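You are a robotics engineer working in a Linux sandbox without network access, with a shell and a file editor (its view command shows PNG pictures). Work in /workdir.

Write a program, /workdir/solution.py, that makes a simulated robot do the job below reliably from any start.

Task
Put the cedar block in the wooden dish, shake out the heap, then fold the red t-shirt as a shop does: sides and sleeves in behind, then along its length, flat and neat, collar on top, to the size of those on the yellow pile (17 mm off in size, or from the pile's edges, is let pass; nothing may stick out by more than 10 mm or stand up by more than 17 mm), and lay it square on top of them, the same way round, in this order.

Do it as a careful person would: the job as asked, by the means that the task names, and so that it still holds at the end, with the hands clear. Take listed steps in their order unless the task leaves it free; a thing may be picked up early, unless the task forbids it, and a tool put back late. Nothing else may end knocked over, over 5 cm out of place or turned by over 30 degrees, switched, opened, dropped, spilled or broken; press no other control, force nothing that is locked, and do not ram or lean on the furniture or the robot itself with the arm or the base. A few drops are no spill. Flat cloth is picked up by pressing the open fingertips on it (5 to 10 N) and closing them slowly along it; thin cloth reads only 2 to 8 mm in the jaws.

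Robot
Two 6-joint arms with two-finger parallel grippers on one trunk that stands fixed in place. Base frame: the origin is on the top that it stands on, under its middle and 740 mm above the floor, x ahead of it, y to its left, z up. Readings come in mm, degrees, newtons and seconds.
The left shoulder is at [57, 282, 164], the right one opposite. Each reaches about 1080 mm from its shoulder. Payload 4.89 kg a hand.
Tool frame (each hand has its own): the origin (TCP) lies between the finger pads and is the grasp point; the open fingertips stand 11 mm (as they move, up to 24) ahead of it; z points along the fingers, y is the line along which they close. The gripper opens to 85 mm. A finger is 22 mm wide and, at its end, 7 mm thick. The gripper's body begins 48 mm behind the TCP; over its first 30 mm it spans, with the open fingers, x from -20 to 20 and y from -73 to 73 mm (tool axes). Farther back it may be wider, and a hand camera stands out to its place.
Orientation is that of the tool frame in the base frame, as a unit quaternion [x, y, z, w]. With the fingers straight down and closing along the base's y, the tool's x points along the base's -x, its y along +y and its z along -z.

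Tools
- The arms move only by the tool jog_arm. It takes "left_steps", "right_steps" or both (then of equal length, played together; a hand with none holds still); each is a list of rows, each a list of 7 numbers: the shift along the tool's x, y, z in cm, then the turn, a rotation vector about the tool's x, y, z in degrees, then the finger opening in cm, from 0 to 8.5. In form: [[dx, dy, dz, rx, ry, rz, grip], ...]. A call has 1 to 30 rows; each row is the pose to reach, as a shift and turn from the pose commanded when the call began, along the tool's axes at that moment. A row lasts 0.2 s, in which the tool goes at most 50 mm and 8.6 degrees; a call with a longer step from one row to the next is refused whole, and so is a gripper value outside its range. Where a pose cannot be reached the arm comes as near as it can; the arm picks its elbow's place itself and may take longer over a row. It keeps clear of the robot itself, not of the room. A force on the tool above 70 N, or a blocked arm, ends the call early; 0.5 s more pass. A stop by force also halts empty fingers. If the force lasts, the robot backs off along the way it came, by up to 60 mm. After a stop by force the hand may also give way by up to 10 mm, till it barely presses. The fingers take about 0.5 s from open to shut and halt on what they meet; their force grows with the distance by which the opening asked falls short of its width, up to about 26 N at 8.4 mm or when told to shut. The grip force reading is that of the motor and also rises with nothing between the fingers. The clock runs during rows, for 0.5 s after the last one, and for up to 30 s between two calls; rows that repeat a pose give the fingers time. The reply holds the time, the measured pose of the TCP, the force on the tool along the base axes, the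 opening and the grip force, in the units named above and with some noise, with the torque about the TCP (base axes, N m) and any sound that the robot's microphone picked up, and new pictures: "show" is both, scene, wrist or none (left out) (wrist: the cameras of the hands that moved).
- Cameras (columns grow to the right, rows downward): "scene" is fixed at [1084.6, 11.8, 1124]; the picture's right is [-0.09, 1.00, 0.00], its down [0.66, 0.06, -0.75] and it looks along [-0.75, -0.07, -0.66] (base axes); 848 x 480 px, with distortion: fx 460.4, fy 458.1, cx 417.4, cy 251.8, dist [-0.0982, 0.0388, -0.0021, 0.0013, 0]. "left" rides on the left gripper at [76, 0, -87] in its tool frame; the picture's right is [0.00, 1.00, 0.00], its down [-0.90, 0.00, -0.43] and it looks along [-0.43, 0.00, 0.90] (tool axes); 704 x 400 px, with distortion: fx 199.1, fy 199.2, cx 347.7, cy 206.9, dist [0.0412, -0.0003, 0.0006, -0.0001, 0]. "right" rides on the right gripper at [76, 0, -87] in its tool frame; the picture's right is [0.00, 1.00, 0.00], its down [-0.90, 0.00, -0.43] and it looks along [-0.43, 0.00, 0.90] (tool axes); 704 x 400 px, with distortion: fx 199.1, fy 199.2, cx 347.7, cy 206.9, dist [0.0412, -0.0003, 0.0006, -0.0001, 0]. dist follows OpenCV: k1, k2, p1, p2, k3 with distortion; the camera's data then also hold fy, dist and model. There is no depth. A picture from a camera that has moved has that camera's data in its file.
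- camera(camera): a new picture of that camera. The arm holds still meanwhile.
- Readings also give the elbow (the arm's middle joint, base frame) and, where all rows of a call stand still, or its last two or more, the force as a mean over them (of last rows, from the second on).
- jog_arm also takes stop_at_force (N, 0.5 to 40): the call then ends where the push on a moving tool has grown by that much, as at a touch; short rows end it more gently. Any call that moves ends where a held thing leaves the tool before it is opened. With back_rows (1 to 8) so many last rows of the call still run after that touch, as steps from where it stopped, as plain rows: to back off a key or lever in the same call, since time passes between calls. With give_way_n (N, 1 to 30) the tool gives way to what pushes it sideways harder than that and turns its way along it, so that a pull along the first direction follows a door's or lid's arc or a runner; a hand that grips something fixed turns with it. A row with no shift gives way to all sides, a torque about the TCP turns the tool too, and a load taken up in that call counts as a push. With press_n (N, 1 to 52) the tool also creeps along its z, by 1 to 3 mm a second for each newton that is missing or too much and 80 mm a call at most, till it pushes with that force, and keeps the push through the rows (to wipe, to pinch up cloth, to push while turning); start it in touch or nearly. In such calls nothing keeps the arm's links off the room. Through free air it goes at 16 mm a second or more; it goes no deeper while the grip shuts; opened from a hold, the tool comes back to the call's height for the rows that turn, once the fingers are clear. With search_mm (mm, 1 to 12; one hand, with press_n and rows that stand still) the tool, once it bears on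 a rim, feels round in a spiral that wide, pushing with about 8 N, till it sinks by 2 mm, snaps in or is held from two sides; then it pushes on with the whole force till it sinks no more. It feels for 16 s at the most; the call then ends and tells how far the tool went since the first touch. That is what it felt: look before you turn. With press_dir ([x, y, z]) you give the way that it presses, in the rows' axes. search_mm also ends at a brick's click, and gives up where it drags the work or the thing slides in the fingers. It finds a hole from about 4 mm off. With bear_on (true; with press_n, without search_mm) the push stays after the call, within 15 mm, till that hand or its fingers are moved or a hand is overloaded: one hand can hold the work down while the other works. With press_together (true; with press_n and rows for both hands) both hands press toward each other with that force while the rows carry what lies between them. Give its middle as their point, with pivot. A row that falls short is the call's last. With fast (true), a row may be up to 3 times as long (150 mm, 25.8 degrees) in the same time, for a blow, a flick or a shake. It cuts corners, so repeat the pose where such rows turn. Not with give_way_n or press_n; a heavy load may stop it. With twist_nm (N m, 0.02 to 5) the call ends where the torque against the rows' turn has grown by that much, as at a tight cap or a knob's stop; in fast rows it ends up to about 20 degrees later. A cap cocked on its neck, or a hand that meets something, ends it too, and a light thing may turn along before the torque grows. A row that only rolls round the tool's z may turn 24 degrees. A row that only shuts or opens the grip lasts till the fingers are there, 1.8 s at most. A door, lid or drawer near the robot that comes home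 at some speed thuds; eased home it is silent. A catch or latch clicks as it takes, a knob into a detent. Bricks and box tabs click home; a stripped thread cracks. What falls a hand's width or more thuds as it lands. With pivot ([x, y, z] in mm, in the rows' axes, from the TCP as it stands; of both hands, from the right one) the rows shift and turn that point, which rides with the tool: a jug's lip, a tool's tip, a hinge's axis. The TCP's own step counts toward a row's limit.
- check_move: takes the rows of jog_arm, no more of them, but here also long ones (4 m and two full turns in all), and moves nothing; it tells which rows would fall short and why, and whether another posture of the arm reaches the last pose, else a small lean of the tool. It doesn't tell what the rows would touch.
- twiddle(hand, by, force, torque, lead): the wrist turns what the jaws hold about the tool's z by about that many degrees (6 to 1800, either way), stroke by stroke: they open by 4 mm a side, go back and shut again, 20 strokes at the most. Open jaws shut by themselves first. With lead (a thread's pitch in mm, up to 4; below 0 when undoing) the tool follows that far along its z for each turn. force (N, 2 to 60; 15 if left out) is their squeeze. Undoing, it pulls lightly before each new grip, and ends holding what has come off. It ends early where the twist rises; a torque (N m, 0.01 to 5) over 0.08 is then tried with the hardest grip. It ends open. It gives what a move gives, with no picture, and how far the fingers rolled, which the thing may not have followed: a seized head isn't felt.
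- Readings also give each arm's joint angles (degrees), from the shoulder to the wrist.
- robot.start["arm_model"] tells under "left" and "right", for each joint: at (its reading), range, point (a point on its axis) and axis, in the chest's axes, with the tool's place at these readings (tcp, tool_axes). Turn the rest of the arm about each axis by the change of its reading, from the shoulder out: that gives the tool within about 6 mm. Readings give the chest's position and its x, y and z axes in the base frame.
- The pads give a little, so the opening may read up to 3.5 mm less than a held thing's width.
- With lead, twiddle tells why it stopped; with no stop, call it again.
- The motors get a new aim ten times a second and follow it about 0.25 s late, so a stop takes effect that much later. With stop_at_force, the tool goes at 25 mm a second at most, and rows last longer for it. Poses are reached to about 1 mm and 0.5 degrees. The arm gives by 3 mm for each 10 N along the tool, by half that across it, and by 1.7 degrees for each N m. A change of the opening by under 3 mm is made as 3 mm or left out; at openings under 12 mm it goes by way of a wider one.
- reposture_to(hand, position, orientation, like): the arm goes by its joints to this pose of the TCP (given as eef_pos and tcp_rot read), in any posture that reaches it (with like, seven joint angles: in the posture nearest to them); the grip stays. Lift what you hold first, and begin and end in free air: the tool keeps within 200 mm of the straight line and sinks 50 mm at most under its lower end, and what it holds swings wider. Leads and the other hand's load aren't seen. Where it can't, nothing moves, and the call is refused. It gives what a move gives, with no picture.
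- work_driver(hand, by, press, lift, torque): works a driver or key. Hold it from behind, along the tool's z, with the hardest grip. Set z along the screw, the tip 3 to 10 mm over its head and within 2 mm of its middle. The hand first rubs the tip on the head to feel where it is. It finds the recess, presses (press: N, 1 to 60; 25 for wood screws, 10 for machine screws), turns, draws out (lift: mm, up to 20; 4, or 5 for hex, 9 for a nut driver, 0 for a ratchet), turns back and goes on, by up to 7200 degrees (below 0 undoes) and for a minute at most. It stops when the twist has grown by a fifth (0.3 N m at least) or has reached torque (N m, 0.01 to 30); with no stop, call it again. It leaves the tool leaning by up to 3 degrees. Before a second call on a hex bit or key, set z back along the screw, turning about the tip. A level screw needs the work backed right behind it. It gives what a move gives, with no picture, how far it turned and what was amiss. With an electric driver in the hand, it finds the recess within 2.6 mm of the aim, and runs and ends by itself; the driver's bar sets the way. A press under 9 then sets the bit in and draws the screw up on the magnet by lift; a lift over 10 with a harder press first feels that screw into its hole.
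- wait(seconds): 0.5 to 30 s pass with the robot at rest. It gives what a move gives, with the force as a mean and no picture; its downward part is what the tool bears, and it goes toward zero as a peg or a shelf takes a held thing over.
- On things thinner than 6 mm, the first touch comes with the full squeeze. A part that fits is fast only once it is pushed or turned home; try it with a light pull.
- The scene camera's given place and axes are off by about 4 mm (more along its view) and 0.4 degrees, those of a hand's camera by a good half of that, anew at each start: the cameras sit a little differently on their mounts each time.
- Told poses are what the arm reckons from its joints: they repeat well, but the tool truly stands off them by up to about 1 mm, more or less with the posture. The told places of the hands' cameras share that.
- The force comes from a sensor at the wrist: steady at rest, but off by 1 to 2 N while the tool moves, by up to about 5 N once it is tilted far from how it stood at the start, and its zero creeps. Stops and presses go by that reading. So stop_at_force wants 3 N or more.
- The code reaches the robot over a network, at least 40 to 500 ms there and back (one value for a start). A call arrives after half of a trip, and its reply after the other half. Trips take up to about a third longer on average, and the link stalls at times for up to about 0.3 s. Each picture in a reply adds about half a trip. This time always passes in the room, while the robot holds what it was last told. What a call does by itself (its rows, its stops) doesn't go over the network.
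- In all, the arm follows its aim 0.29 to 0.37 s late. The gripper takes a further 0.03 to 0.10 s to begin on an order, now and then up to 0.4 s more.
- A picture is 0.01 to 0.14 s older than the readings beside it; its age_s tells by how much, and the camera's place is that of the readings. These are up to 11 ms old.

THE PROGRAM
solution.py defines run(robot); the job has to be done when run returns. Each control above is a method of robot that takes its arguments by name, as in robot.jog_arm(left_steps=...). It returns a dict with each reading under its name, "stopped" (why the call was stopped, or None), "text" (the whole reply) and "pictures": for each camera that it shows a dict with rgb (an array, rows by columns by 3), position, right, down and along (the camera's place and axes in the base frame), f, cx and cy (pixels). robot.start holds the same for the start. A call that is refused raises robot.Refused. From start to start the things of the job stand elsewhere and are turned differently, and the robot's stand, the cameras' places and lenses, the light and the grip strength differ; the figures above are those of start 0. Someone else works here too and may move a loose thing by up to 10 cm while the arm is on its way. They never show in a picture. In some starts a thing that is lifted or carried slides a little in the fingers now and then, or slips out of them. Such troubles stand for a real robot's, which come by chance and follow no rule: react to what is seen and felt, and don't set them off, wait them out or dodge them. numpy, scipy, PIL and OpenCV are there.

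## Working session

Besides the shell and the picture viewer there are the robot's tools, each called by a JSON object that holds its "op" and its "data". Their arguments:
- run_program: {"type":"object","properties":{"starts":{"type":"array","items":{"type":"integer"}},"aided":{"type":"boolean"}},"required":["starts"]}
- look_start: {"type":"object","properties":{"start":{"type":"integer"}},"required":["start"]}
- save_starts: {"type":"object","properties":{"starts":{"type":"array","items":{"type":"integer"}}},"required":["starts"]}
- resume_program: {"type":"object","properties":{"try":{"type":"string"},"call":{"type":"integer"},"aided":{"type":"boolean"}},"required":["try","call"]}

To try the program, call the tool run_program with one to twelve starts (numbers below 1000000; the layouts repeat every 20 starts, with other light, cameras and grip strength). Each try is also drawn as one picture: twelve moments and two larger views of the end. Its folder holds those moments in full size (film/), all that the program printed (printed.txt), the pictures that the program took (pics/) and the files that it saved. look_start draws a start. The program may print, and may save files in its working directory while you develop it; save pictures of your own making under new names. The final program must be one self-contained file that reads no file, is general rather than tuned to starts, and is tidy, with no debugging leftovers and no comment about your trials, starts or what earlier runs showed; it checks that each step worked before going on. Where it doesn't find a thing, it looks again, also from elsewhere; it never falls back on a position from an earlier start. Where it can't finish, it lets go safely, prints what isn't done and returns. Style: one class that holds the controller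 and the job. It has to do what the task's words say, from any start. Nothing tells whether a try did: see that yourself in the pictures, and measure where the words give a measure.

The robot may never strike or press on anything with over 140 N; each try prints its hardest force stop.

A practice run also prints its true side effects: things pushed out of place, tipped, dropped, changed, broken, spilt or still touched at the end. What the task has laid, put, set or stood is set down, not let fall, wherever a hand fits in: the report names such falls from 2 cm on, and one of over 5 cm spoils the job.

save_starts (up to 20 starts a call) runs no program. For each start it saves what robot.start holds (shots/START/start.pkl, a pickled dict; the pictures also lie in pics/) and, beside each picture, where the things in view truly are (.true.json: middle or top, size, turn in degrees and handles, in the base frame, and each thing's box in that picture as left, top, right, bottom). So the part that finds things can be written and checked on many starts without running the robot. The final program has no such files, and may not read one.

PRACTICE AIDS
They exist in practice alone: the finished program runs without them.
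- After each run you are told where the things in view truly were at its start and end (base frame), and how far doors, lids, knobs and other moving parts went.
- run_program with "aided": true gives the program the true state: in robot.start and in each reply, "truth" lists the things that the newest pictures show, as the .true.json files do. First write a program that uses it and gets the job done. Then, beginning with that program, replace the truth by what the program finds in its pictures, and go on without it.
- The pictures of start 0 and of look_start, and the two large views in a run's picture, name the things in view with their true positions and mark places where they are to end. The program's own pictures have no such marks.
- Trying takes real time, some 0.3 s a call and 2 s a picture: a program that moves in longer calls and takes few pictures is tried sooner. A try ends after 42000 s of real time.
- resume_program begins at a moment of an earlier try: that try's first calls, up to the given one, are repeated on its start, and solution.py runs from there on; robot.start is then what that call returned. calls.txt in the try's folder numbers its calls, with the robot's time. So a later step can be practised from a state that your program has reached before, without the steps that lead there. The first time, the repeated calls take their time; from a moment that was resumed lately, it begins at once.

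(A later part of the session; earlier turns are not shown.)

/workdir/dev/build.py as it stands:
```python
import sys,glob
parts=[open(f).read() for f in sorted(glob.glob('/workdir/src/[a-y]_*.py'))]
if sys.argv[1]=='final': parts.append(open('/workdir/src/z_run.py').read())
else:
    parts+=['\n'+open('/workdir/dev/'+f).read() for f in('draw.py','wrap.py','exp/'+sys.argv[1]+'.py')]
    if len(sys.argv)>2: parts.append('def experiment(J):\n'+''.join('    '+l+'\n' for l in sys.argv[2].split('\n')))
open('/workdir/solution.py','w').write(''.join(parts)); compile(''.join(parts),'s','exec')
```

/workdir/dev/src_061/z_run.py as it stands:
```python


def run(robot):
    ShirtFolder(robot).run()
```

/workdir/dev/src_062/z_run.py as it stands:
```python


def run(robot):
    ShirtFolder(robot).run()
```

```bash
cd /workdir && sed -n 1,832p src/c_job.py | sed -n 440,832p
```

```text
        rough = best(lattice(np.arange(60, 620, 35), np.arange(-400, 200, 35), np.arange(-30, 211, 12)))
        fine = best(rough[0] + lattice(np.arange(-24, 25, 12), np.arange(-24, 25, 12), (-6, 0, 6)))
        return np.vstack([fine[:3], rough[:12]])

    def lay(self, outline, held=((0, 1), (0, -1)), later=(), parting=LET_GO):
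        """Lower the hanging cloth while drawing it over the top, and let go.

        The outline, the held pair and the later tasks share one frame; gives where that frame comes to lie.
        """
        held = np.array(held, float)
        edge = frame(held.mean(0), bearing(held[0] - held[1]) - 90)
        outline, width = in_box(edge, outline), self.hold()[4]
        later = [([in_box(edge, np.array(pairs, float)) for pairs in choices], most) for choices, most in later]
        deep = outline[:, 0].max()
        for x, y, line in self.plan_lay(outline, later, max(width, 130)):
            out = heading(line - 90)
            stops = [np.r_[(x, y) + out * far, height, line, width]
                     for far, height in ((deep + 130, deep + 25), (22, 20), (0, 7), (-parting[-1][0], 7))]
            if self.plan(self.carried(stops))[1] > 2:
                break
        else:
            raise RuntimeError("there is no room to lay the shirt down")
        self.carry([stops[0]] * 3, 35)
        self.carry(stops[1:3], 35)
        self.ends, self.tried = [self.at[hand][:2] for hand in self.holding], []
        self.release(parting, -out)
        return frame(from_box(frame(vec(x, y), line - 90), in_box(edge, vec(0, 0))), line - 90 - edge.angle)

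    def set_down(self, cloth):
        """Bring what is still in the hands down onto the top."""
        if cloth and self.hold()[2] > 170:
            self.hang(490, self.hold()[4])
            self.lay(ROPE)
        else:
            self.move({hand: [changed(self.at[hand], 10 * cloth - self.at[hand][2])] for hand in self.holding},
                      12, stop_at_force=5)

    def recover(self, trouble, cloth=True):
        """Get free and put down whatever is still held after a step went wrong."""
        print("setback:", trouble)
        self.setbacks += 1
        empty = [hand for hand in self.holding if self.opening(hand) < 1]
        self.holding = tuple(hand for hand in self.holding if hand not in empty)
        with suppress(RuntimeError):
            self.make_room()
        with suppress(RuntimeError):
            if empty:
                self.move({hand: [changed(self.at[hand], 30, opening=20)] for hand in empty})
                self.travel({hand: ASIDE[hand] for hand in empty})
        for gently in (cloth, False):
            with suppress(RuntimeError):
                if self.holding:
                    self.set_down(gently)
                    break
        with suppress(RuntimeError):
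            if self.holding:
                self.release([(0, 24 if cloth else 60)] * 3)

    # ------------------------------------------------------------------------ shaking out

    def draw_out(self, shirt):
        """Pick the cloth up by a tip that was not held last, shake it and draw it out over the top."""
        corners = np.vstack([tips(shirt.mask), shirt.middle])
        places = np.array([inside(shirt.depth, corner, 12) for corner in corners])
        floors, liking = self.footing(places)
        liking = liking + length(corners - (self.edge - 250, -140)) / 15 - length(corners - shirt.middle) / 10
        liking += 100 * sum(length(corners - end) < 120 for end in self.ends)
        choices = []
        for hand, yaws in (("left", np.arange(-120, 31, 30)), ("right", np.arange(-30, 121, 30))):
            stances, cost = self.one_hand_stance(hand, places, 0.5, yaws, 44)
            cost += liking + self.doubt(hand, places) + self.luck.normal(0, 1.5, len(cost))
            choices.append((cost.min(), hand, changed(stances[cost.argmin()], floors[cost.argmin()])))
        _, hand, stance = min(choices, key=lambda choice: choice[0])
        self.ends = []
        self.pinch({hand: stance})
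        self.hang(490)
        self.lay(ROPE, later=[(either_way([(-12, 0), (420, 0)]), np.inf)])

    def open_up(self, shirt):
        """Take cloth that shows no known edge by an end that was held last and the tip farthest from there.

        A tip that hung lowest is a true corner of the shirt, so the newer of two ends is liked better.
        """
        corners = np.vstack([tips(shirt.mask), shirt.middle])
        ends = [corners[length(corners - end).argmin()] for end in self.ends]
        if len(ends) == 1:
            far = corners[length(corners - ends[0]).argmax()]
        else:
            far = corners[abs((corners - ends[0]) @ leftward(unit(self.ends[1] - self.ends[0]))).argmax()]
        choices = []
        for age, end in enumerate(ends):
            for inset in (0, 25, 50):
                pair = [inside(shirt.depth, place, 12) for place in (far, end + inset * unit(far - end))]
                bias = 200 * age + 10 * max(220 - length(end - far), 0) + 6 * inset
                for order in (1, -1):
                    stance, cost = self.stance_for(pair[::order])
                    choices.append((cost + bias, stance, order))
        cost, stance, order = min(choices, key=lambda choice: choice[0])
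        if cost > 900:
            return self.draw_out(shirt)
        self.pinch(stance)
        self.ends = []
        self.hang(470)
        half = self.hold()[4] / 2
        deep = np.clip(560 - half, 330, 430)
        self.lay(np.array([(0, half + 20), (deep, 150), (deep, -150), (0, -half - 20)]))
        self.ends = self.ends[::order]

    def relay(self, shirt, repeated):
        """Take the shirt by an edge that shows clearly, shake it and lay it anew. Gives that edge, if there was one.

        The face that hangs toward the robot comes to lie underneath. The shirt lies best when it is laid
        by its top without being turned over; a lay by its flank leads up to that, and one by its hem to both.
        If the last lay already repeated the one before it, its corners are not taken a third time.
        """
        choices = []
        for held, known, liking in ((BY_TOP, shirt.top > (0.58 if shirt.overlap > 0.9 else 0.7) and shirt.overlap > 0.72, (0, 140)),
                                    (BY_FLANK, shirt.hem > 0.8 and shirt.overlap > 0.82, (70, 70)),
                                    (BY_HEM, shirt.hem > 0.68 and shirt.overlap > 0.6, (200, 200))):
            for turned in (False, True) if known else ():
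                wanted = placed(shirt.fit, held * FLIP if turned else held)
                pair = [inside(shirt.depth, place, 13) for place in wanted]
                astray = length(pair - wanted)[int(held is BY_FLANK):].max()
                stance, cost = self.stance_for(pair)
                face_up = shirt.face_up != turned
                again = sum(length(pair - end).min() < 70 for end in self.ends) == 2
                cost += liking[turned] + (astray / 12) ** 4 + 150 * (not face_up) + again * (1000 if repeated else 300)
                choices.append((cost, stance, held, face_up))
        cost, stance, held, face_up = min(choices, key=lambda choice: choice[0], default=(np.inf,) * 4)
        if cost > 900:
            return None
        if face_up and held is not BY_HEM:
            next_pair = BY_SIDE * FLIP if held is BY_TOP else BY_TOP
        else:
            next_pair = BY_FLANK if face_up else BY_FLANK * FLIP
        self.pinch(stance)
        if held is BY_FLANK:
            self.hang(470)
        else:
            self.hang(440, np.clip(length(held[0] - held[1]), self.hold()[4] + 6, self.hold()[4] + 25))
        later = [([[next_pair]], np.inf)]
        if held is BY_HEM and face_up != shirt.face_up:
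            self.lay(SHIRT, held, later + [([[held, held - (40, 0)]], np.inf)], STROKE)
        else:
            self.lay(SHIRT, held, later)
        return held

    def shake_out(self):
        """Work the cloth until it lies flat and face up; gives the stance for its first fold.

        It is hung by one tip at first and whenever laying it anew gains nothing, so that its two layers fall free.
        """
        lays = []
        for count in range(20):
            try:
                shirt = self.see_shirt()
                if (lays and lays[-1] is BY_TOP or count > 16) and shirt.face_up and shirt.flat:
                    stance, cost = self.stance_for(placed(shirt.fit, BY_SIDE * FLIP + ((0, 3), (0, 9))), (0, 20, -20))
                    if cost < 900:
                        return stance
                self.setbacks += count > 5
                repeated = len(lays) > 1 and lays[-1] is lays[-2]
                held = self.relay(shirt, repeated) if count and len(lays) < 8 else None
                lays = [] if held is None else lays + [held]
                if held is None:
                    (self.open_up if count and self.ends and not repeated else self.draw_out)(shirt)
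            except RuntimeError as trouble:
                self.recover(trouble)
        raise RuntimeError("the shirt does not come to lie flat")

    # ------------------------------------------------------------------------ folding

    def first_side(self, stance):
        """Lift the shirt along its first fold and lay it face down, with that side hanging in behind."""
        self.pinch({hand: changed(goal, -1) for hand, goal in stance.items()})
        self.hang(380, self.hold()[4] + 6)
        later = [(either_way([(404, 101), (404, -65)], [(-35, 92), (-35, -68)]), np.inf),
                 (either_way([(306, -216), (16, -128)], [(306, 50), (16, -34)]), np.inf),
                 ([[[(168, 76), (168, -60)]]], 150)]
        laid = self.lay(ONE_SIDE_IN, BY_SIDE, later)
        self.work = frame(from_box(laid, (212, -40)), laid.angle)

    def fold_over(self, work, options, landing, flick=False):
        """Pinch an edge at two places, from its rim up to two feet, and turn it over onto two targets.

        The options are (feet, targets) in the work's frame, the best first. With flick the outer fingers
        dip to scoop up several layers, and the turn is too quick for loose parts to fall out. The fingers
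        then stroke the pinched rim flat as they leave.
        """
        choices = []
        for count, option in enumerate(options):
            for order in ([0, 1], [1, 0]):
                feet, targets = from_box(work, option)[:, order]
                way = unit((targets - feet).sum(0))
                twist = wrap(2 * (bearing(way) + 90 - line_of(feet))) / 2
                stance, cost = self.stance_for(feet - way * 14, (twist,), -1.5 * flick, lean=-5 * flick * way, drift=10 * way)
                cost += best_stances(targets[None], 8, self.edge, (twist,), (0, 22, -22, 44, -44))[1][0]
                choices.append((cost + 400 * bool(count), stance, way, targets, vec(*landing)[order]))
        _, stance, way, targets, landing = min(choices, key=lambda choice: choice[0])
        self.pinch(stance, way)
        arcs = {}
        for hand, target, height in zip(HANDS, targets, landing):
            start = self.at[hand]
            chord = target - start[:2]
            top = max(0.37 * length(chord), 28)
            arcs[hand] = [pose(start[:2] + chord * (1 - np.cos(np.pi * share)) / 2,
                               top * np.sin(np.pi * share) ** (1 + flick) + height * share ** 0.5,
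                               start[3], 0, start[4:6] * (1 - share)) for share in np.linspace(0, 1, 19)[1:]]
        paths, room = self.plan(arcs)
        paths = {hand: np.vstack([path[::-3 if flick else -1][::-1], path[-1]]) for hand, path in paths.items()}
        self.play(paths, room, fast=flick)
        self.check_grip()
        self.release(STROKE, way)

    def second_side(self, work):
        """Turn the other side and its sleeve in, by the hem's corner and the cuff's tip."""
        points = in_box(work, work.outline)
        fold = work.size[1] / 2
        hem = np.median([span(work, 0, fold - v)[0] for v in range(30, 210, 15)])
        side = np.median([span(work, 1, hem + u)[0] for u in range(15, 65, 8)])
        cuff = points[(points @ vec(0.1, -1)).argmax()]
        feet = np.array([(hem + 16, side + 22), cuff + (0, 32)])
        targets = feet * FLIP + 2 * np.outer((max(fold - 175, side + 50), fold - 190), (0, 1))
        self.work = frame(from_box(work, (0, fold - 91)), work.angle)
        self.fold_over(work, [(feet, targets)], (9, 12))

    def collar_down(self, work):
        """Turn the upper half over onto the lower one, which brings the front and the collar on top."""
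        low, high = (np.median([span(work, 1, u).mean() for u in stations])
                     for stations in ((-190, -175, -150), (130, 150, 170)))
        fold = work.size[0] / 2 - FOLDED_LENGTH
        options = []
        for sides in ((76, -76), (52, -80), (80, -52)):
            feet = np.array([(span(work, 0, high + 76 * np.sign(v))[1] - 27, high + v) for v in sides])
            options.append((feet, feet * -FLIP + (2 * fold, low - high - 2)))
        self.work = frame(from_box(work, (fold - FOLDED_LENGTH / 2 - 15, 0)), work.angle)
        self.fold_over(work, options, (16, 16), flick=True)

    # ------------------------------------------------------------------------ stacking

    def tow(self, work, goal):
        """Pull the packet by the middle of its fold toward a place where two hands can take it."""
        place = from_box(work, (span(work, 0, 0)[1] - 11, 0))
        way = goal - place
        choices = [self.one_hand_stance(hand, place[None], 1, vec(work.angle + turn), 30) + (hand,)
                   for hand, turn in (("right", -90), ("left", -90), ("left", -270))]
        stances, _, hand = min(choices, key=lambda choice: choice[1][0])
        self.pinch({hand: stances[0]}, -heading(work.angle))
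        turn = np.clip(wrap(bearing(way) - work.angle), -45, 45) * min(length(way) / 200, 1)
        self.work = frame(goal - 100 * heading(work.angle + turn), work.angle + turn)
        start = self.at[hand]
        self.move({hand: [pose(start[:2] + way * share, 14, start[3] + turn * share) for share in (0.1, 1)]}, 22)
        self.check_grip()
        self.release(OFF_FOLD, heading(self.work.angle))

    def square_pile(self):
        """Look at the pile again, and nudge it together from both ends if its top shirt was dragged along."""
        before = self.pile.size[0]
        self.see_pile()
        if self.pile.size[0] < before + 6:
            return
        gap = self.pile.size[0] / 2 + 32
        ends = from_box(self.pile, [(gap, 0), (-gap, 0)])
        choices = [self.stance_for(ends[::order], (0,), 6, opening=60) for order in (1, -1)]
        stance, cost = min(choices, key=lambda choice: choice[1])
        if cost < 900:
            strokes = gap - PILE_SIZE[0] / 2 - vec(12, 27)
            self.travel(stance, "end")
            self.move({hand: [changed(goal, 0, stroke * unit(self.pile.middle - goal[:2])) for stroke in strokes]
                       for hand, goal in stance.items()}, 6, stop_at_force=8)
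            self.see_pile()

    def stack(self, work):
        """Take the packet by its fold and draw it up onto the pile."""
        clear = within(self.pile, work.outline).max() < -15
        if clear:
            self.square_pile()
        goal = frame(self.pile.middle, self.pile.angle + 180)
        pair = np.array([(span(work, 0, v)[1] - 11, v) for v in (68, -68)])
        stance, cost = self.stance_for(from_box(work, pair), (0,), opening=30, drift=-10 * heading(work.angle))
        end = frame(from_box(goal, pair.mean(0) - (7, 0)), goal.angle)
        if cost > 900:
            if not clear:
                raise RuntimeError("the folded shirt cannot be taken where it lies")
            return self.tow(work, np.maximum(from_box(end, (-170, -215)), (320, -np.inf)))
        self.pinch(stance, -heading(work.angle))
        start = self.hold()
        line = start[3] + wrap(goal.angle - work.angle)
        first = np.r_[in_box(end, start[:2]), start[2], start[3] - line]
        routes = list(self.routes(first)) or [np.vstack([first + (10, 0, 60, 0), ONTO_PILE[2:]])]
        routes = [[np.r_[from_box(end, stop[:2]), stop[2], line + stop[3], start[4]] for stop in route] for route in routes]
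        stops = max(routes, key=lambda stops: min(self.plan(self.carried(stops), 20)[1], 2))
        try:
            self.carry(stops, 20)
        finally:
            self.work = frame(self.hold()[:2] - 103 * heading(self.hold()[3] - 90), self.hold()[3] - 90)
        self.release(OFF_FOLD, heading(goal.angle))

    @staticmethod
    def routes(start):
        """The hands' ways from a start onto the pile, as seen from their end: (along, to the left, height, turn).

        The packet's tail passes behind the pile, as far back as may be, and is in line before it climbs.
        The hands are at their highest then, so that it does not drag the top shirt along.
        """
        for back, turn in ((300, 35), (285, 22), (260, 30), (245, 22), (225, 30), (205, 35)):
            swing = np.array([(-back, -150, 105, turn + 25), (-back, -30, 105, turn),
                              (5 - back, 22, 105, turn / 3), (-58 - 0.7 * back, 22, 120, -4)])
            swing[:, :2] += 165 * heading(swing[:, 3])
            if start[1] > swing[0, 1] - 60:
                swing = swing[swing[:, 1].argmax():]
            if start[1] < swing[0, 1] - 60:
                shares = np.minimum(vec(45, 110) / length(swing[0, :2] - start[:2]), (0.4, 0.8))
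                lifted = start + np.outer(shares, swing[0] - start)
                lifted[:, 2] = 45, 85
                yield np.vstack([lifted, swing, ONTO_PILE[ONTO_PILE[:, 0] > swing[-1, 0] + 10]])

    def pat(self, work):
        """Pat the packet flat with the fingertips, from its middle out to its two side folds."""
        edge = work.size[1] / 2 - 15
        places = [(u, v) for k, v in enumerate((-22, -48, -edge, 40, edge)) for u in (-62, -16, 30, 76)[::(-1) ** k]]
        spots = [pose(place, PILE_TOP + 6, wrap(work.angle) - 90, 18) for place in from_box(work, places)]
        self.travel({"left": changed(spots[0], 42), "right": ASIDE["right"]})
        self.move({"left": [changed(spot, rise) for spot in spots for rise in (42, 8, 0, 0, 42)]})

    def check_packet(self, leeway):
        """The packet has to be of the pile's size, lie square on it with its fold at the right end, and flat."""
        work = self.see_work()
        points = in_box(self.pile, work.outline)
        off_edges = abs(np.array([points.max(0), -points.min(0)]) - PILE_SIZE / 2).max()
        sticking_out = -within(work, work.outline).min()
        if work.stage != "packet" or abs(work.size - PILE_SIZE).max() > leeway or sticking_out > leeway - 5:
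            raise RuntimeError("the shirt has lost its shape")
        colour, seen, table = self.on_table(self.picture("left"), PILE_TOP)
        beside = -within(work, GRID)
        showing = patches((yellowness(colour) > 0.19) & seen & table & (beside > leeway) & (beside < 40), 400)
        if off_edges > leeway + 1 or showing or abs(wrap(work.angle - self.pile.angle - 180)) > 6:
            raise RuntimeError("the shirt does not lie square on the pile")
        pictures = [self.look("left", work.middle + shift, 190) for shift in ((-70, -55), (-70, 55), (-10, 0))]
        heights = relief(pictures, work, PILE_TOP)
        if np.percentile(heights, 98) > min(np.median(heights), PILE_TOP + FOLDED_HEIGHT) + leeway:
            raise RuntimeError("the shirt does not lie flat")

    def fold_and_stack(self):
        """Go by what the cloth looks like, step by step, until it lies on the pile."""
        self.first_side(self.shake_out())
        steps = {"one side in": self.second_side, "strip": self.collar_down, "packet": self.stack}
        for _ in range(10):
            work = self.see_work()
            if work.stage is None:
                break
            if work.stage == "packet" and length(work.middle - self.pile.middle) < 40:
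                return self.pat(work)
            pinches = len(self.tried)
            try:
                steps[work.stage](work)
            except RuntimeError as trouble:
                if len(self.tried) == pinches:
                    raise
                self.recover(trouble)
        raise RuntimeError("a fold did not come out neatly")

    # ------------------------------------------------------------------------ the whole job

    def do_shirt(self):
        """Begin anew until the packet passes; the margin kept to the task's limits shrinks as time goes by."""
        for _ in range(12):
            if self.reply["time_s"] > PATIENCE:
                break
            try:
                self.fold_and_stack()
                return self.check_packet(np.interp(self.reply["time_s"] / PATIENCE, (0.15, 0.5), (13, 15)))
            except RuntimeError as trouble:
                self.recover(trouble)
        raise RuntimeError("the shirt does not come to lie neatly")

    def run(self):
        to_do = ["the block is not in the dish", "the shirt is not folded and on the pile"]
        try:
            self.survey()
            self.clear_pile()
            to_do.pop(0)
            self.see_pile()
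            self.do_shirt()
            to_do = ["the block is no longer in the dish"]
            if not self.see_block_in_dish():
                self.clear_pile()
            to_do = []
        except RuntimeError as trouble:
            self.recover(trouble)
        with suppress(RuntimeError):
            self.travel(PARKED)
        print("not done: " + "; ".join(to_do) if to_do else "done")
```

```bash
cd /workdir && sed -n 1,440p src/c_job.py
```

```text
# ---------------------------------------------------------------------------- the job

PARKED = {"left": pose((520, 420), 280, 0, 85), "right": pose((470, -300), 280, 0, 85)}
ASIDE = {"left": pose((520, 570), 280, 0, 85), "right": pose((480, -520), 280, 0, 85)}
# Where the left hand may wait while the right one reaches across, close by the left shoulder.
WAITING = (ASIDE["left"], pose((640, 340), 330, 0, 85), pose((520, 200), 520, 0, 85))
PILE_SIZE, PILE_TOP = vec(229, 189), 42
DISH_SIZE, DISH_FLOOR = vec(160, 110), 6
BLOCK_SIZE, BLOCK_HEIGHT = vec(65, 35), 18
FOLDED_LENGTH, FOLDED_HEIGHT = 245, 19
# No new attempt is begun after so many seconds.
PATIENCE = 2700
# Ways to let go, as rows of (shift, opening): on the spot, stroking a pinched rim flat, and off a fold.
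LET_GO = ((0, 20), (0, 20), (8, 20))
STROKE = ((4, 20), (8, 20), (17, 20), (25, 20), (34, 20), (42, 20))
OFF_FOLD = ((4, 14), (9, 24), (14, 34), (14, 34), (18, 34))
# The last stops of the hands on their way onto the pile: (along, to the left, height, turn).
ONTO_PILE = np.array([(-74, 3, 136, -2.5), (-36, 1, 112, -1.5), (-7, 0, 74, -1), (1, 0, 62, -1), (0, 0, 54, -1)])


def other(hand):
    return HANDS[hand == "left"]


def either_way(*pairs):
    """Pairs of places for the left and the right hand, or the other way about."""
    return [np.array(pairs, float), np.array(pairs, float)[:, ::-1]]


class ShirtFolder:
    def __init__(self, robot):
        self.robot = robot
        self.reply = robot.start
        self.at = {hand: self.measured(hand) for hand in HANDS}
        self.edge = 650.0
        self.pile = self.dish = self.work = None
        self.holding = ()
        self.ends = []
        self.tried = []
        self.setbacks = 0
        self.luck = np.random.default_rng(0)

    # ------------------------------------------------------------------------ moving

    def measured(self, hand):
        axes = Rotation.from_quat(self.reply[hand + "_tcp_rot"]).as_matrix()
        lean = -unit(axes[:2, 2]) * np.degrees(np.arccos(np.clip(-axes[2, 2], -1, 1)))
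        joints = self.reply[hand + "_joint angles"]
        rough = (joints[0] - joints[6]) * (1 if hand == "right" else -1)
        yaw = rough + wrap(bearing(-(tilting(lean).T @ axes)[:2, 0]) - rough)
        opening = min(self.opening(hand), 85) * (self.opening(hand) > 12)
        return np.r_[self.reply[hand + "_eef_pos"] + fingertips(axes, opening), yaw, lean, opening]

    def opening(self, hand):
        return self.reply[hand + "_opening"]

    def plan(self, goals, step=45, exact=""):
        """Rows through each hand's list of poses, and the least clearance on the way.

        The wrists lean as they need to, except where exact says: at the "end" or in "all" rows.
        """
        count = max(len(poses) for poses in goals.values())
        corners = {hand: np.array(([self.at[hand]] + list(goals.get(hand, [self.at[hand]] * count)))) for hand in HANDS}
        counts = np.maximum(*(rows_needed(corners[hand], step, 7.5) for hand in HANDS))
        paths = {hand: spread(corners[hand], counts) for hand in HANDS}
        for hand in goals:
            paths[hand][1:, 6] = np.repeat(corners[hand][1:, 6], counts)
        fixed = np.zeros(counts.sum() + 1, bool)
        fixed[[0, -1]] = True, exact == "end"
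        for hand in goals:
            if exact != "all" and pair_room(paths, self.edge)[~fixed].min(initial=99) < 12:
                others = arm_shape(other(hand), paths[other(hand)])[0]
                paths[hand] = best_leans(hand, paths[hand], fixed, others, self.edge)
        counts = np.maximum(*(rows_needed(paths[hand], max(step + 1, 47), 8) for hand in HANDS))
        paths = {hand: spread(paths[hand], counts) for hand in HANDS}
        rooms = pair_room(paths, self.edge)
        room = rooms.min() - min(rooms[0], 0)
        if room < -2 and step > 20 and exact != "all":
            return self.plan(goals, 16, exact)
        return {hand: paths[hand][1:] for hand in goals}, room

    def play(self, paths, room, **options):
        """Send planned rows to the arms. Tells whether they ended at a touch that was asked for."""
        if room < -6:
            raise RuntimeError("the arms have no room for a move")
        count = max(len(path) for path in paths.values())
        most = 29 if max(np.ptp(path[:, 3]) for path in paths.values()) < 140 else 18
        for rows in np.array_split(np.arange(count), -(-count // most)):
            steps = {}
            for hand, path in paths.items():
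                begin = self.at[hand] if hand in self.holding else self.measured(hand)
                tcp, axes = tool_frames(np.vstack([begin, path[rows]]))
                turns = Rotation.from_matrix(axes[0].T @ axes[1:]).as_rotvec(degrees=True)
                steps[hand + "_steps"] = np.column_stack([(tcp[1:] - tcp[0]) @ axes[0] / 10, turns, path[rows, 6] / 10])
            pace = 3 if options.get("fast") else 1
            if any(length(step[0, :3]) > 4.9 * pace or length(step[0, 3:6]) > 8.4 * pace for step in steps.values()):
                steps = {name: np.vstack([step[0] * ([0.5] * 6 + [1]), step]) for name, step in steps.items()}
            try:
                self.reply = self.robot.jog_arm(**{name: step.tolist() for name, step in steps.items()}, **options)
            except self.robot.Refused as refusal:
                raise RuntimeError(str(refusal)) from refusal
            short = False
            for hand, path in paths.items():
                self.at[hand] = path[rows[-1]]
                behind = length(tool_frames(path[rows[-1:]])[0][0] - self.reply[hand + "_eef_pos"]) > 15
                if self.reply["stopped"] or behind:
                    self.at[hand] = self.measured(hand)
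                    self.at[hand][6] *= hand not in self.holding
                    short = True
            if self.reply["stopped"] and "stop_at_force" in options:
                return True
            if short:
                raise RuntimeError(self.reply["stopped"] or "an arm fell short of its pose")
        return False

    def move(self, goals, step=45, exact="", **options):
        return self.play(*self.plan(goals, step, exact), **options)

    def travel(self, goals, exact=""):
        """Rise, cross over and come down to a pose for each hand, the hands taking turns if they must."""
        up = {hand: changed(self.at[hand], max(125 - self.at[hand][2], 0)) for hand in goals}
        over = {hand: changed(goal, max(125 - goal[2], 0)) for hand, goal in goals.items()}
        parked = {hand: changed(PARKED[hand], opening=goal[6]) for hand, goal in goals.items()}
        detours = [[]] + [[{**up, hand: over[hand]}] for hand in goals if len(goals) > 1] + [[parked]]
        detours += [[{**up, hand: parked[hand]}, {**over, hand: parked[hand]}] for hand in goals if len(goals) > 1]
        plans = []
        for detour in detours:
            stops = [self.at, up] + detour + [over, goals]
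            stops = [b for a, b in zip(stops, stops[1:]) if any(abs(a[hand] - b[hand]).max() > 0.1 for hand in goals)]
            if not stops:
                return
            plans.append(self.plan({hand: [stop[hand] for stop in stops] for hand in goals}, exact=exact))
            if plans[-1][1] > 0:
                break
        self.play(*max(plans, key=lambda plan: plan[1]))

    def make_room(self):
        """Step the hands out of a tight place."""
        shifts = [vec(*(35 * heading(angle)), rise) for angle in range(0, 360, 45) for rise in (0, 20)] + [vec(0, 0, 0)]
        options = {hand: [changed(self.at[hand], shift[2], shift[:2]) for shift in shifts] for hand in HANDS}
        ends = {"left": np.repeat(options["left"], len(shifts), 0), "right": np.tile(options["right"], (len(shifts), 1))}
        room = pair_room(ends, self.edge)
        if room[-1] < 12:
            self.play({hand: ends[hand][[room.argmax()]] for hand in HANDS}, 0)

    # ------------------------------------------------------------------------ looking

    def picture(self, hand):
        return self.robot.camera(camera=hand)["pictures"][hand]

    def look(self, hand, place, height):
        """A picture from so high above a place, with the other hand out of the way."""
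        view = pose(place + vec(60, 0), height, 0, 85, (8, 0))
        clear = ASIDE if (place[1] > 0) == (hand == "right") and abs(place[1]) > 40 else PARKED
        with suppress(RuntimeError):
            self.travel({hand: view, other(hand): clear[other(hand)]})
        return self.picture(hand)

    def search(self, name, find, hand, places, height):
        """Look for a thing from above one place or several, then from around there."""
        for shift in ((0, 0, 0), (-70, 70, 40), (-70, -90, 40), (50, 0, 70)):
            for place in np.atleast_2d(places):
                found = find(self.look(hand, place + shift[:2], height + shift[2]))
                if found is not None:
                    return found
        raise RuntimeError(f"the {name} is not to be seen")

    def on_table(self, picture, height):
        colour, seen = plan_view(picture, height)
        return colour, seen, GRID[..., 0] < self.edge + 25

    def find_pile(self, picture):
        colour, seen, table = self.on_table(picture, PILE_TOP - 8)
        pile = best_box(yellowness(colour) * table, (0.19, 0.12), seen, PILE_SIZE, 35)
        if pile is not None:
            ahead, aside = np.moveaxis(in_box(pile, GRID), -1, 0)
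            near, far = (colour[..., 2][(abs(ahead - end) < 22) & (abs(aside) < 45)].std() for end in (72, -72))
            pile.angle += 180 * (far > near)
        return pile

    def find_dish(self, picture):
        colour, seen, table = self.on_table(picture, 20)
        return best_box(colour @ vec(2, -1, -0.5) * table, (0.31, 0.24, 0.42), seen, DISH_SIZE, 22)

    def find_block(self, picture):
        """The block, and the height of what it stands on: the pile, the dish or the top."""
        for floor in (PILE_TOP, DISH_FLOOR, 0):
            colour, seen, table = self.on_table(picture, floor + BLOCK_HEIGHT - 3)
            block = best_box(colour[..., 0] * table, (0.33, 0.26, 0.42), seen, BLOCK_SIZE, 21)
            if block is not None:
                on_pile, in_dish = (within(box, block.middle) > 0 for box in (self.pile, self.dish))
                block.floor = PILE_TOP * on_pile + DISH_FLOOR * in_dish
                if abs(block.floor - floor) < 10:
                    return block
        return None

    def find_cloth(self, picture, height=3):
        colour, seen, table = self.on_table(picture, height)
        found = patches(ndimage.binary_closing(is_red(colour) & seen & table, iterations=2), 9000)
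        if not found:
            return None
        cloth = read_shirt(colour, found[0])
        cloth.middle, cloth.whole = GRID[cloth.mask].mean(0), in_view(cloth.mask, seen)
        return cloth

    def see_pile(self):
        self.pile = self.search("pile", self.find_pile, "left", self.pile.middle, 330)

    def see_work(self):
        """Look at the cloth that is being folded, from above where it was left."""
        for _ in range(2):
            on_pile = within(self.pile, self.work.middle) > 0
            hand, height, level = ("left", 330, PILE_TOP + 10) if on_pile else ("right", 380, 7)
            place = np.clip(self.work.middle, (230, -330), (520, 340))
            cloth = self.search("shirt", lambda picture: self.find_cloth(picture, level), hand, place, height)
            expected, self.work = self.work.middle, read_folds(cloth, self.work.angle)
            if cloth.whole and length(self.work.middle - expected) < 90:
                break
        return self.work

    def see_shirt(self):
        """Look at the loose cloth; its depth map leaves out the places where it cannot be pinched."""
        cloth = self.search("shirt", self.find_cloth, "right", vec(self.edge - 270, -120), 470)
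        if not cloth.whole:
            place = np.clip(cloth.middle + (30, 0), (170, -300), (520, 30))
            cloth = self.search("shirt", self.find_cloth, "right", place, 480)
        floors, rims = self.footing(GRID)
        cloth.depth = cloth.depth - rims - 16 * (floors > 0)
        return cloth

    def survey(self):
        self.travel({"left": pose((500, 250), 420, 0, 85, (8, 0)), "right": pose((430, -300), 470, 0, 85, (6, 0))})
        first, from_left = self.picture("right"), self.picture("left")
        self.travel({"right": pose((540, -160), 470, 0, 85, (6, 0))})
        self.edge = front_edge(first, self.picture("right"))
        self.dish = self.find_dish(first) or self.search("dish", self.find_dish, "right", vec(self.edge - 170, -460), 350)
        self.pile = self.find_pile(from_left) or self.search("pile", self.find_pile, "left", vec(self.edge - 170, 230), 380)

    # ------------------------------------------------------------------------ the block

    def one_hand_stance(self, hand, places, height, yaws, opening, idle=ASIDE):
        """For each place, the hand's best pose there while the other one is idle, and its cost."""
        pitches = vec(0, 12, -12, 24, -24, 34, -34)
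        options = stance_options(places, height, np.tile(yaws, (len(places), 1)), pitches, opening)
        balls, room = arm_room(hand, options.reshape(-1, 7) + HALF_WAY_DOWN, self.edge)
        room = np.minimum(room, ball_gap(balls, arm_shape(other(hand), idle[other(hand)][None])[0]) - ARM_GAP)
        cost = cramp(room).reshape(len(places), -1) + length(options[..., 4:6]) ** 2 / 40 + abs(options[..., 3]) / 90
        return options[np.arange(len(places)), cost.argmin(1)], cost.min(1)

    def grip_on(self, box, height, opening):
        """The right hand's pose that closes across a box, and where the left hand waits meanwhile."""
        yaws, choices = wrap(2 * box.angle) / 2 + vec(0, 180, -180), []
        for count, left in enumerate(WAITING):
            grips, cost = self.one_hand_stance("right", box.middle[None], height, yaws, opening, {"left": left})
            choices.append((cost[0] + 20 * count, grips[0], left))
        return min(choices, key=lambda choice: choice[0])[1:]

    def take_block(self, near):
        places = [near, *np.linspace(self.dish.middle, self.pile.middle, 4)]
        block = self.search("block", self.find_block, "right", places, 260)
        for _ in range(4):
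            grip, left = self.grip_on(block, block.floor + 5, 60)
            self.travel({"left": left, "right": changed(grip, 60)})
            before, block = block, self.find_block(self.picture("right")) or block
            if length(block.middle - before.middle) < 15:
                break
        grip, left = self.grip_on(block, block.floor + 5, 60)
        self.travel({"left": left, "right": changed(grip, 30)}, "end")
        self.move({"right": [grip]}, 12, "all", stop_at_force=8)
        self.move({"right": [changed(self.at["right"], opening=0)]}, exact="all")
        self.holding = ("right",)
        self.check_grip("block", 12)

    def put_block(self):
        """Look at the dish from beside it, come in low and set the block down by touch."""
        for _ in range(4):
            down, left = self.grip_on(self.dish, DISH_FLOOR, 0)
            beside = 60 * heading(down[3]) + 130 * heading(down[3] + 90)
            self.travel({"left": left, "right": changed(down, 170, beside)})
            self.check_grip("block", 12)
            before, self.dish = self.dish, self.find_dish(self.picture("right")) or self.dish
            if length(self.dish.middle - before.middle) > 20:
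                continue
            down = self.grip_on(self.dish, DISH_FLOOR, 0)[0]
            self.move({"right": [changed(down, 45, 0.7 * beside), changed(down, 45), changed(down, 30)]}, 30, "end")
            self.move({"right": [changed(down, -2)]}, 4, "all", stop_at_force=4)
            if self.at["right"][2] < DISH_FLOOR + 20:
                return self.release([(0, self.opening("right") + 14)] * 3)
        raise RuntimeError("the block does not go into the dish")

    def see_block_in_dish(self):
        self.dish = self.search("dish", self.find_dish, "right", self.dish.middle, 240)
        block = self.find_block(self.picture("right"))
        return block is not None and block.floor == DISH_FLOOR

    def clear_pile(self):
        place = self.pile.middle
        for _ in range(6):
            try:
                self.take_block(place)
                self.put_block()
                place = self.dish.middle
            except RuntimeError as trouble:
                place = self.at["right"][:2]
                self.recover(trouble, cloth=False)
            if self.see_block_in_dish():
                return
            with suppress(RuntimeError):
                self.see_pile()
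        raise RuntimeError("the block does not stay in the dish")

    # ------------------------------------------------------------------------ holding cloth

    def check_grip(self, name="cloth", least=1.0):
        for hand in self.holding:
            if self.opening(hand) < least:
                raise RuntimeError(f"the {name} is not in the {hand} hand")

    def release(self, rows, way=(0, 0)):
        """Open the fingers row by row while shifting along a way, and rise in the last row."""
        rises = [0] * (len(rows) - 1) + [50]
        self.move({hand: [changed(self.at[hand], rise, shift * vec(*way), opening) for rise, (shift, opening) in zip(rises, rows)]
                   for hand in self.holding}, 30)
        self.holding = ()

    def footing(self, places):
        """The height that fingers come down on at places, and a cost where they would meet a rim."""
        pile, dish = within(self.pile, places), within(self.dish, places)
        rim = (pile > -40) & (pile < 15) | (dish > -45) | (places[..., 0] > self.edge - 8)
        return PILE_TOP * (pile > 0), 1000 * rim

    def doubt(self, hand, places):
        """A cost for places where that hand has already pinched in vain since the cloth was last laid."""
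        return 200 * sum(length(places - stance[hand][:2]) < 25 for stance in self.tried if hand in stance)

    def stance_for(self, pair, twists=(0, 30, -30), floor=None, **manner):
        """Both hands' poses for a pinch at two places, and how awkward they are."""
        pair = np.array(pair, float)
        floors, rims = self.footing(pair) if floor is None else (floor, vec(0))
        stances, cost = best_stances(pair[None], 0.5, self.edge, twists, (0, 12, -12, 24, -24), **manner)
        stances[0, :, 2] += floors
        return dict(zip(HANDS, stances[0])), cost[0] + rims.sum() + sum(map(self.doubt, HANDS, pair))

    def pinch(self, stance, inward=(0, 0)):
        """Press the open fingertips on the cloth and close them along it, onto the inward one if given."""
        self.tried.append(stance)
        self.travel({**ASIDE, **{hand: changed(goal, HOVER) for hand, goal in stance.items()}}, "end")
        closing = {}
        for hand, goal in stance.items():
            openings = [*np.linspace(goal[6], 13, round((goal[6] - 13) / 9) + 1), 0, 0]
            closing[hand] = [changed(goal, rise) for rise in (13, 8, 5, 3, 1, 0)]
            closing[hand] += [changed(goal, 0, vec(*inward) * (goal[6] - max(opening, 4)) / 2, opening) for opening in openings]
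        try:
            self.move(closing, exact="all")
        finally:
            self.holding = tuple(stance)
        self.check_grip()

    def hold(self):
        """The held edge: its middle (x, y, z), the bearing of the line between the hands, and its width."""
        pair = np.array([self.at[hand][:3] for hand in self.holding])
        if len(pair) == 1:
            return np.r_[pair[0], 90, 0]
        return np.r_[pair.mean(0), line_of(pair), length(pair[0, :2] - pair[1, :2])]

    def carried(self, stops):
        """The hands' poses that take the held edge through stops, given as hold() gives them."""
        now = self.hold()
        stops = np.vstack([now, stops])
        if len(self.holding) == 1:
            stops[:, 3:] = now[3:]
        stops = spread(stops, np.maximum(np.ceil(abs(np.diff(stops[:, 3])) / 18), 1).astype(int))[1:]
        return {hand: [pose(stop[:2] + (0.5 if hand == "left" else -0.5) * stop[4] * heading(stop[3]), stop[2],
                            self.at[hand][3] + stop[3] - now[3]) for stop in stops] for hand in self.holding}

    def carry(self, stops, step=45, **options):
        self.move(self.carried(stops), step, **options)
        self.check_grip()

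    def hang(self, height, width=None):
        """Lift the cloth clear over the middle of the top, pull it taut between two hands and shake it."""
        start = self.hold()
        aside = {("left",): -10, ("right",): -130}.get(self.holding, -100)
        hanging = vec(min(self.edge - 130, 450), aside, height, 90, width or start[4])
        self.carry([start + (0, 0, 70, 0, 0), (start + hanging) / 2 + (0, 0, 90, 0, 0), hanging])
        if len(self.holding) == 2 and not width:
            self.carry([np.r_[hanging[:4], 520]], 16, stop_at_force=3)
            hanging = self.hold() - (0, 0, 0, 0, 12)
        jerks = [(0, 0, 50), (0, 0, -35), (0, 0, -35), (40, 0, 50), (-30, 0, -35), (-30, 0, -35), (30, 0, 40)]
        self.carry([hanging] + [hanging + (*jerk, 0, 0) for jerk in jerks] + [hanging] * 4, 140, fast=True)

    def plan_lay(self, outline, later, width):
        """Where to end a lay (best first), so that the cloth lies free and can be reached later.

        All is given as (out from the held edge, along it toward the left hand). A later task is a
        list of choices; a choice is a pair of places to pinch, and any pairs to carry them to.
        """
        taken = self.pile.mask | self.dish.mask | (GRID[..., 0] < 10)
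        for foot, radius in (((-7, 0), 60), ((60, 420), 85), ((60, -420), 85)):
            taken = taken | (length(GRID - foot) < radius)
        free = depth_in(~taken)
        deep = outline[:, 0].max()
        points = np.vstack([along(np.vstack([outline, outline[0]]), 35), along(np.array([(0, 0), (deep, 0)]), 70)])
        ends = np.array([(0, width / 2), (0, -width / 2)])
        tasks = [([[ends + (share * (deep + 130), 0)]], share * deep + 7, np.inf) for share in (0, 1, 0.5, 0.2)]
        tasks[1:1] = [(choices, 0, most) for choices, most in later]

        def laid(lays, local):
            line = heading(lays[:, None, 2])
            return lays[:, None, :2] - leftward(line) * local[:, :1] + line * local[:, 1:]

        def awkward(lays, pairs, height):
            cost = 0
            for index, pair in enumerate(pairs):
                places, pinching = laid(lays, np.array(pair, float)), height < 20 and not index
                pitches = (0, 24, -24) if pinching else (0, 22, -22, 44, -44)
                cost = cost + best_stances(places, height, self.edge, (0,), pitches)[1]
                lacking = np.maximum(45 - sample(free, places), places[..., 0] - self.edge + 25)
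                cost = cost + (height < 20) * (np.maximum(lacking, 0) ** 2).sum(1) / 4
            return cost

        def best(lays):
            cost = self.luck.uniform(0, 4 * min(self.setbacks, 6), len(lays))
            for drag, weight, overhang in ((0, 1, 1), (70, 0.05, 0.01)):
                where = laid(lays, points + (drag, 0))
                cost += weight * (np.maximum(28 - sample(free, where), 0) ** 2).sum(1) / 25
                cost += overhang * (np.maximum(where[..., 0] - self.edge + 18, 0) ** 2).sum(1) / 25
            cost += (length(laid(lays, points).mean(1) - (self.edge - 280, -140)) / 100) ** 2
            for count, (choices, height, most) in enumerate(tasks):
                keep = np.argsort(cost)[:1200 // (count + 1)]
                lays, cost = lays[keep], cost[keep]
                cost += np.minimum(np.min([awkward(lays, pairs, height) for pairs in choices], 0), most)
            return lays[np.argsort(cost)]

        def lattice(*axes):
            return np.stack(np.meshgrid(*axes), -1).reshape(-1, 3).astype(float)

        rough = best(lattice(np.arange(60, 620, 35), np.arange(-400, 200, 35), np.arange(-30, 211, 12)))
```

```bash
cd /workdir && sed -i 's/vec(12, 27)/vec(9, 24)/' src/c_job.py && grep -n "vec(9, 24)" src/c_job.py && for d in runs/060_* runs/061_* runs/063_*; do echo -n "$d "; tail -1 $d/calls.txt | cut -c1-60; done; for r in 060 061 063; do ls -ld --time-style=full-iso runs/${r}_* | awk '{print $6,$7,$9}' | sort | sed -n '1p;$p'; done; cat dev/exp/shear.py; cat dev/alldry.sh; nproc
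```

```text
706:            strokes = gap - PILE_SIZE[0] / 2 - vec(9, 24)
runs/060_start200 147 443.4 s jog_arm
runs/060_start201 117 341.9 s jog_arm
runs/060_start203 395 1352.4 s jog_arm
runs/060_start206 232 777.6 s jog_arm
runs/060_start208 109 305.9 s jog_arm
runs/060_start210 212 702.3 s jog_arm
runs/060_start211 123 361.6 s jog_arm
runs/060_start214 179 631.5 s jog_arm
runs/060_start215 159 478.9 s jog_arm
runs/060_start216 565 2159.6 s jog_arm
runs/060_start218 289 957.0 s jog_arm
runs/060_start219 117 369.3 s jog_arm
runs/061_start222 230 746.5 s jog_arm
runs/061_start224 111 310.5 s jog_arm
runs/061_start225 216 727.3 s jog_arm
runs/061_start226 150 471.8 s jog_arm
runs/061_start227 144 446.9 s jog_arm
runs/061_start229 215 697.2 s jog_arm
runs/061_start230 142 468.2 s jog_arm
runs/061_start232 210 662.5 s jog_arm
runs/061_start233 137 419.1 s jog_arm
runs/061_start234 178 566.3 s jog_arm
runs/061_start236 312 1140.6 s jog_arm
runs/061_start237 294 1068.3 s jog_arm
runs/063_start261 117 341.4 s jog_arm
runs/063_start268 344 1143.5 s jog_arm
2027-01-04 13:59:36.901550040 runs/060_start208
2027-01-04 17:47:11.310049097 runs/060_start216
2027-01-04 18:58:52.874206316 runs/061_start224
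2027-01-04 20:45:18.578439708 runs/061_start237
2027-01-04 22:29:27.016256140 runs/063_start261
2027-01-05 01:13:06.340615028 runs/063_start268
def yellow(J,tag):
    J.picture('left'); a,b=(DEV.truth['folded child t-shirt'+k] for k in('','2'))
    builtins.print(tag,'top',a['centre'],a['yaw'],a['tilt'],'low',b['centre'],b['yaw'],'seen',_r(J.pile))
def run(robot):
    J=DEV.job=ShirtFolder(Spy(robot))
    J.survey(); J.clear_pile(); J.see_pile(); yellow(J,'start')
    P=J.pile; ends=from_box(P,[(-126,0),(140,0)]); way=-heading(P.angle)
    st={'left':pose(ends[0],1.5,wrap(P.angle+180),40,56*way),'right':pose(ends[1],25,wrap(P.angle+180),60,-10*way)}
    J.travel(st,'end')
    J.move({'left':[changed(st['left'],0,-d*way) for d in(10,14,-30)],'right':[changed(st['right'],0,d*way) for d in(20,34,20)]},6,'all',stop_at_force=10)
    J.move({'left':[changed(st['left'],10,45*way)]},20,'all')
    J.see_pile(); yellow(J,'sheared'); J.pile=P
    J.square_pile(); yellow(J,'after')
    J.pile.size=J.pile.size-10; J.square_pile(); yellow(J,'forced')
    raise Exception('end of the lab test')
cd /workdir; python3 dev/build.py all; (timeout 560 python3 dev/dry.py "range(0,20,2)" ${1:-0} > /tmp/d0.txt 2>&1 &  timeout 560 python3 dev/dry.py "range(1,20,2)" ${1:-0} > /tmp/d1.txt 2>&1; wait); cat /tmp/d0.txt /tmp/d1.txt | tr -d "'," | paste - - | sed 's/move.*firs//' | cut -c1-200
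2
```

```bash
cd /workdir && python3 dev/build.py shear
```

```text
(no output)
```

{"op": "run_program", "data": {"starts": [6,1], "aided": true}}

```text
start 6: the program crashed; ended at 89 s after 49 calls; force stops 0; side effects: none; picture: runs/067_start6/film.png
truly, at the start (base frame, mm): cedar block middle [311.0, 221.0, 51.0], turned 138.0 degrees; wooden dish top [325.0, -501.0, 5.0], turned 101.0 degrees; red t-shirt middle [-25.0, 161.0, 31.0], its own corners (two of the hem, then the upper outer ends) [[41.0, 147.0, 2.0], [-17.0, 156.0, 2.0], [-37.0, 264.0, 1.0], [11.0, 75.0, 1.0]], the middle of its top edge [-121.0, 192.0, 2.0], 20% lying open; folded child t-shirt middle [296.0, 211.0, 31.0], turned 123.0 degrees
truly, at the end (base frame, mm): cedar block middle [322.0, -507.0, 14.0], turned 11.0 degrees; wooden dish top [325.0, -501.0, 5.0], turned 101.0 degrees; red t-shirt middle [-25.0, 161.0, 31.0], its own corners (two of the hem, then the upper outer ends) [[41.0, 147.0, 2.0], [-17.0, 156.0, 2.0], [-37.0, 264.0, 1.0], [11.0, 75.0, 1.0]], the middle of its top edge [-121.0, 192.0, 2.0], 20% lying open; folded child t-shirt middle [306.0, 221.0, 31.0], turned 123.0 degrees; folded child t-shirt middle [304.0, 223.0, 10.0], turned 123.0 degrees; wooden dish middle [325.0, -501.0, 12.0], turned 101.0 degrees
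start top [296.0, 211.0, 31.0] 123.0 0 low [297.0, 215.0, 10.0] 122.0 seen {'middle': [297, 208], 'angle': 213.7, 'size': [223, 186]}
sheared top [311.0, 219.0, 31.0] 123.0 0 low [293.0, 212.0, 10.0] 122.0 seen {'middle': [308, 213], 'angle': 212.7, 'size': [233, 189]}
after top [306.0, 219.0, 31.0] 123.0 0 low [302.0, 221.0, 10.0] 123.0 seen {'middle': [308, 217], 'angle': 213.0, 'size': [223, 187]}
forced top [306.0, 221.0, 31.0] 123.0 0 low [304.0, 223.0, 10.0] 123.0 seen {'middle': [307, 218], 'angle': 213.7, 'size': [224, 186]}
Traceback (most recent call last):
  File "solution.py", line 1503, in run
    raise Exception('end of the lab test')
Exception: end of the lab test

start 1: the program crashed; ended at 83 s after 47 calls; force stops 0; side effects: none; picture: runs/067_start1/film.png
truly, at the start (base frame, mm): cedar block middle [435.0, 156.0, 51.0], turned 109.0 degrees; wooden dish top [473.0, -518.0, 5.0], turned 71.0 degrees; red t-shirt middle [134.0, 201.0, 31.0], its own corners (two of the hem, then the upper outer ends) [[201.0, 194.0, 2.0], [142.0, 198.0, 2.0], [113.0, 303.0, 1.0], [178.0, 120.0, 1.0]], the middle of its top edge [35.0, 224.0, 2.0], 21% lying open; folded child t-shirt middle [417.0, 155.0, 31.0], turned 95.0 degrees; folded child t-shirt middle [419.0, 158.0, 10.0], turned 93.0 degrees
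truly, at the end (base frame, mm): cedar block middle [478.0, -520.0, 14.0], turned 162.0 degrees; wooden dish top [473.0, -518.0, 5.0], turned 71.0 degrees; red t-shirt middle [134.0, 201.0, 31.0], its own corners (two of the hem, then the upper outer ends) [[201.0, 194.0, 2.0], [142.0, 198.0, 2.0], [113.0, 303.0, 1.0], [178.0, 120.0, 1.0]], the middle of its top edge [35.0, 224.0, 2.0], 21% lying open; folded child t-shirt middle [439.0, 159.0, 31.0], turned 93.0 degrees; folded child t-shirt middle [437.0, 160.0, 10.0], turned 94.0 degrees; wooden dish middle [473.0, -518.0, 12.0], turned 71.0 degrees
start top [417.0, 155.0, 31.0] 95.0 0 low [419.0, 158.0, 10.0] 93.0 seen {'middle': [419, 157], 'angle': 185.7, 'size': [220, 181]}
sheared top [438.0, 157.0, 31.0] 95.0 0 low [418.0, 158.0, 10.0] 94.0 seen {'middle': [433, 158], 'angle': 185.5, 'size': [234, 182]}
after top [434.0, 160.0, 31.0] 94.0 0 low [431.0, 161.0, 10.0] 95.0 seen {'middle': [437, 163], 'angle': 184.8, 'size': [220, 183]}
forced top [439.0, 159.0, 31.0] 93.0 0 low [437.0, 160.0, 10.0] 94.0 seen {'middle': [441, 162], 'angle': 184.7, 'size': [221, 181]}
Traceback (most recent call last):
  File "solution.py", line 1503, in run
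    raise Exception('end of the lab test')
Exception: end of the lab test
```

```bash
cd /workdir && timeout 570 sh dev/alldry.sh 0 | cut -c1-160; python3 dev/build.py final && cat src/a_head.py src/b_see.py src/c_job.py src/z_run.py | cmp - solution.py && echo same && rm -rf dev/src_068 && cp -r src dev/src_068
```

```text
0 ok 308 8	    [oh135d HfU SnU TnU] [take draw open rela rela rela firs seco coll stac] [[153 -50 90] [282 -120 102]] [] [ done]
2 ok 256 5	    [ot180U TnU] [take draw open rela firs seco coll stac tow stac] [[153 -62 90] [282 -143 102]] [] [ done]
4 ok 306 8	    [oh90d HfU SnU TnU] [take draw open rela rela rela firs seco coll stac] [[212 -225 114] [294 -155 96]] [] [ done]
6 ok 349 8	    [ot90U TnU Sfd SfU TnU] [take draw open rela rela rela rela firs seco coll stac tow stac] [[83 -85 72] [176 -213 114]] [] [ done]
8 ok 318 8	    [oh45U oF90d SfU TnU] [take draw open open rela rela firs seco coll stac tow stac] [[176 -61 84] [294 -155 96]] [] [ done]
10 ok 306 7	    [oh90U HnU SnU TnU] [take draw open rela rela rela firs seco coll stac] [[83 9 96] [177 -97 108]] [] [ done]
12 ok 254 6	    [ot90d TfU] [take draw open rela firs seco coll stac tow stac] [[153 -62 90] [282 -143 102]] [] [ done]
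14 ok 297 7	    [oF270U SnU TnU] [take draw open rela rela firs seco coll stac tow stac] [[118 -50 84] [212 -109 108]] [] [ done]
16 ok 282 7	    [oF270U SnU TnU] [take draw open rela rela firs seco coll stac] [[153 -62 90] [270 -85 102]] [] [ done]
18 ok 305 8	    [oh135U Hfd SfU TnU] [take draw open rela rela rela firs seco coll stac] [[153 -62 90] [282 -120 102]] [] [ done]
1 ok 254 6	    [oF270d TfU] [take draw open rela firs seco coll stac tow stac] [[212 -237 114] [235 -248 120]] [] [ done]
3 ok 373 10	    [oh45d oh45d oF270U SnU TnU] [take draw open open open draw open rela rela firs seco coll stac] [[153 -50 90] [282 -132 102]] [] [ done]
5 ok 299 7	    [oh45U oF90d SfU TnU] [take draw open open rela rela firs seco coll stac] [[153 -62 90] [282 -143 102]] [] [ done]
7 ok 252 5	    [ot0d TfU] [take draw open rela firs seco coll stac tow stac] [[153 -62 84] [247 -237 120]] [] [ done]
9 ok 246 6	    [ot270U TnU] [take draw open rela firs seco coll stac] [[153 -62 90] [282 -120 102]] [] [ done]
11 ok 303 8	    [oh0d Hnd SfU TnU] [take draw open rela rela rela firs seco coll stac] [[153 -62 90] [282 -132 102]] [] [ done]
13 ok 318 7	    [oh135d HfU SnU TnU] [take draw open rela rela rela firs seco coll stac tow stac] [[106 -62 72] [200 -225 114]] [] [ done]
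15 ok 256 6	    [ot45d TfU] [take draw open rela firs seco coll stac tow stac] [[95 -85 78] [200 -225 114]] [] [ done]
17 ok 312 8	    [oh135U Hfd SfU TnU] [take draw open rela rela rela firs seco coll stac] [[153 -62 90] [282 -109 102]] [] [ done]
19 ok 257 5	    [ot90U TnU] [take draw open rela firs seco coll stac tow stac] [[95 -62 72] [189 -272 120]] [] [ done]
same
```

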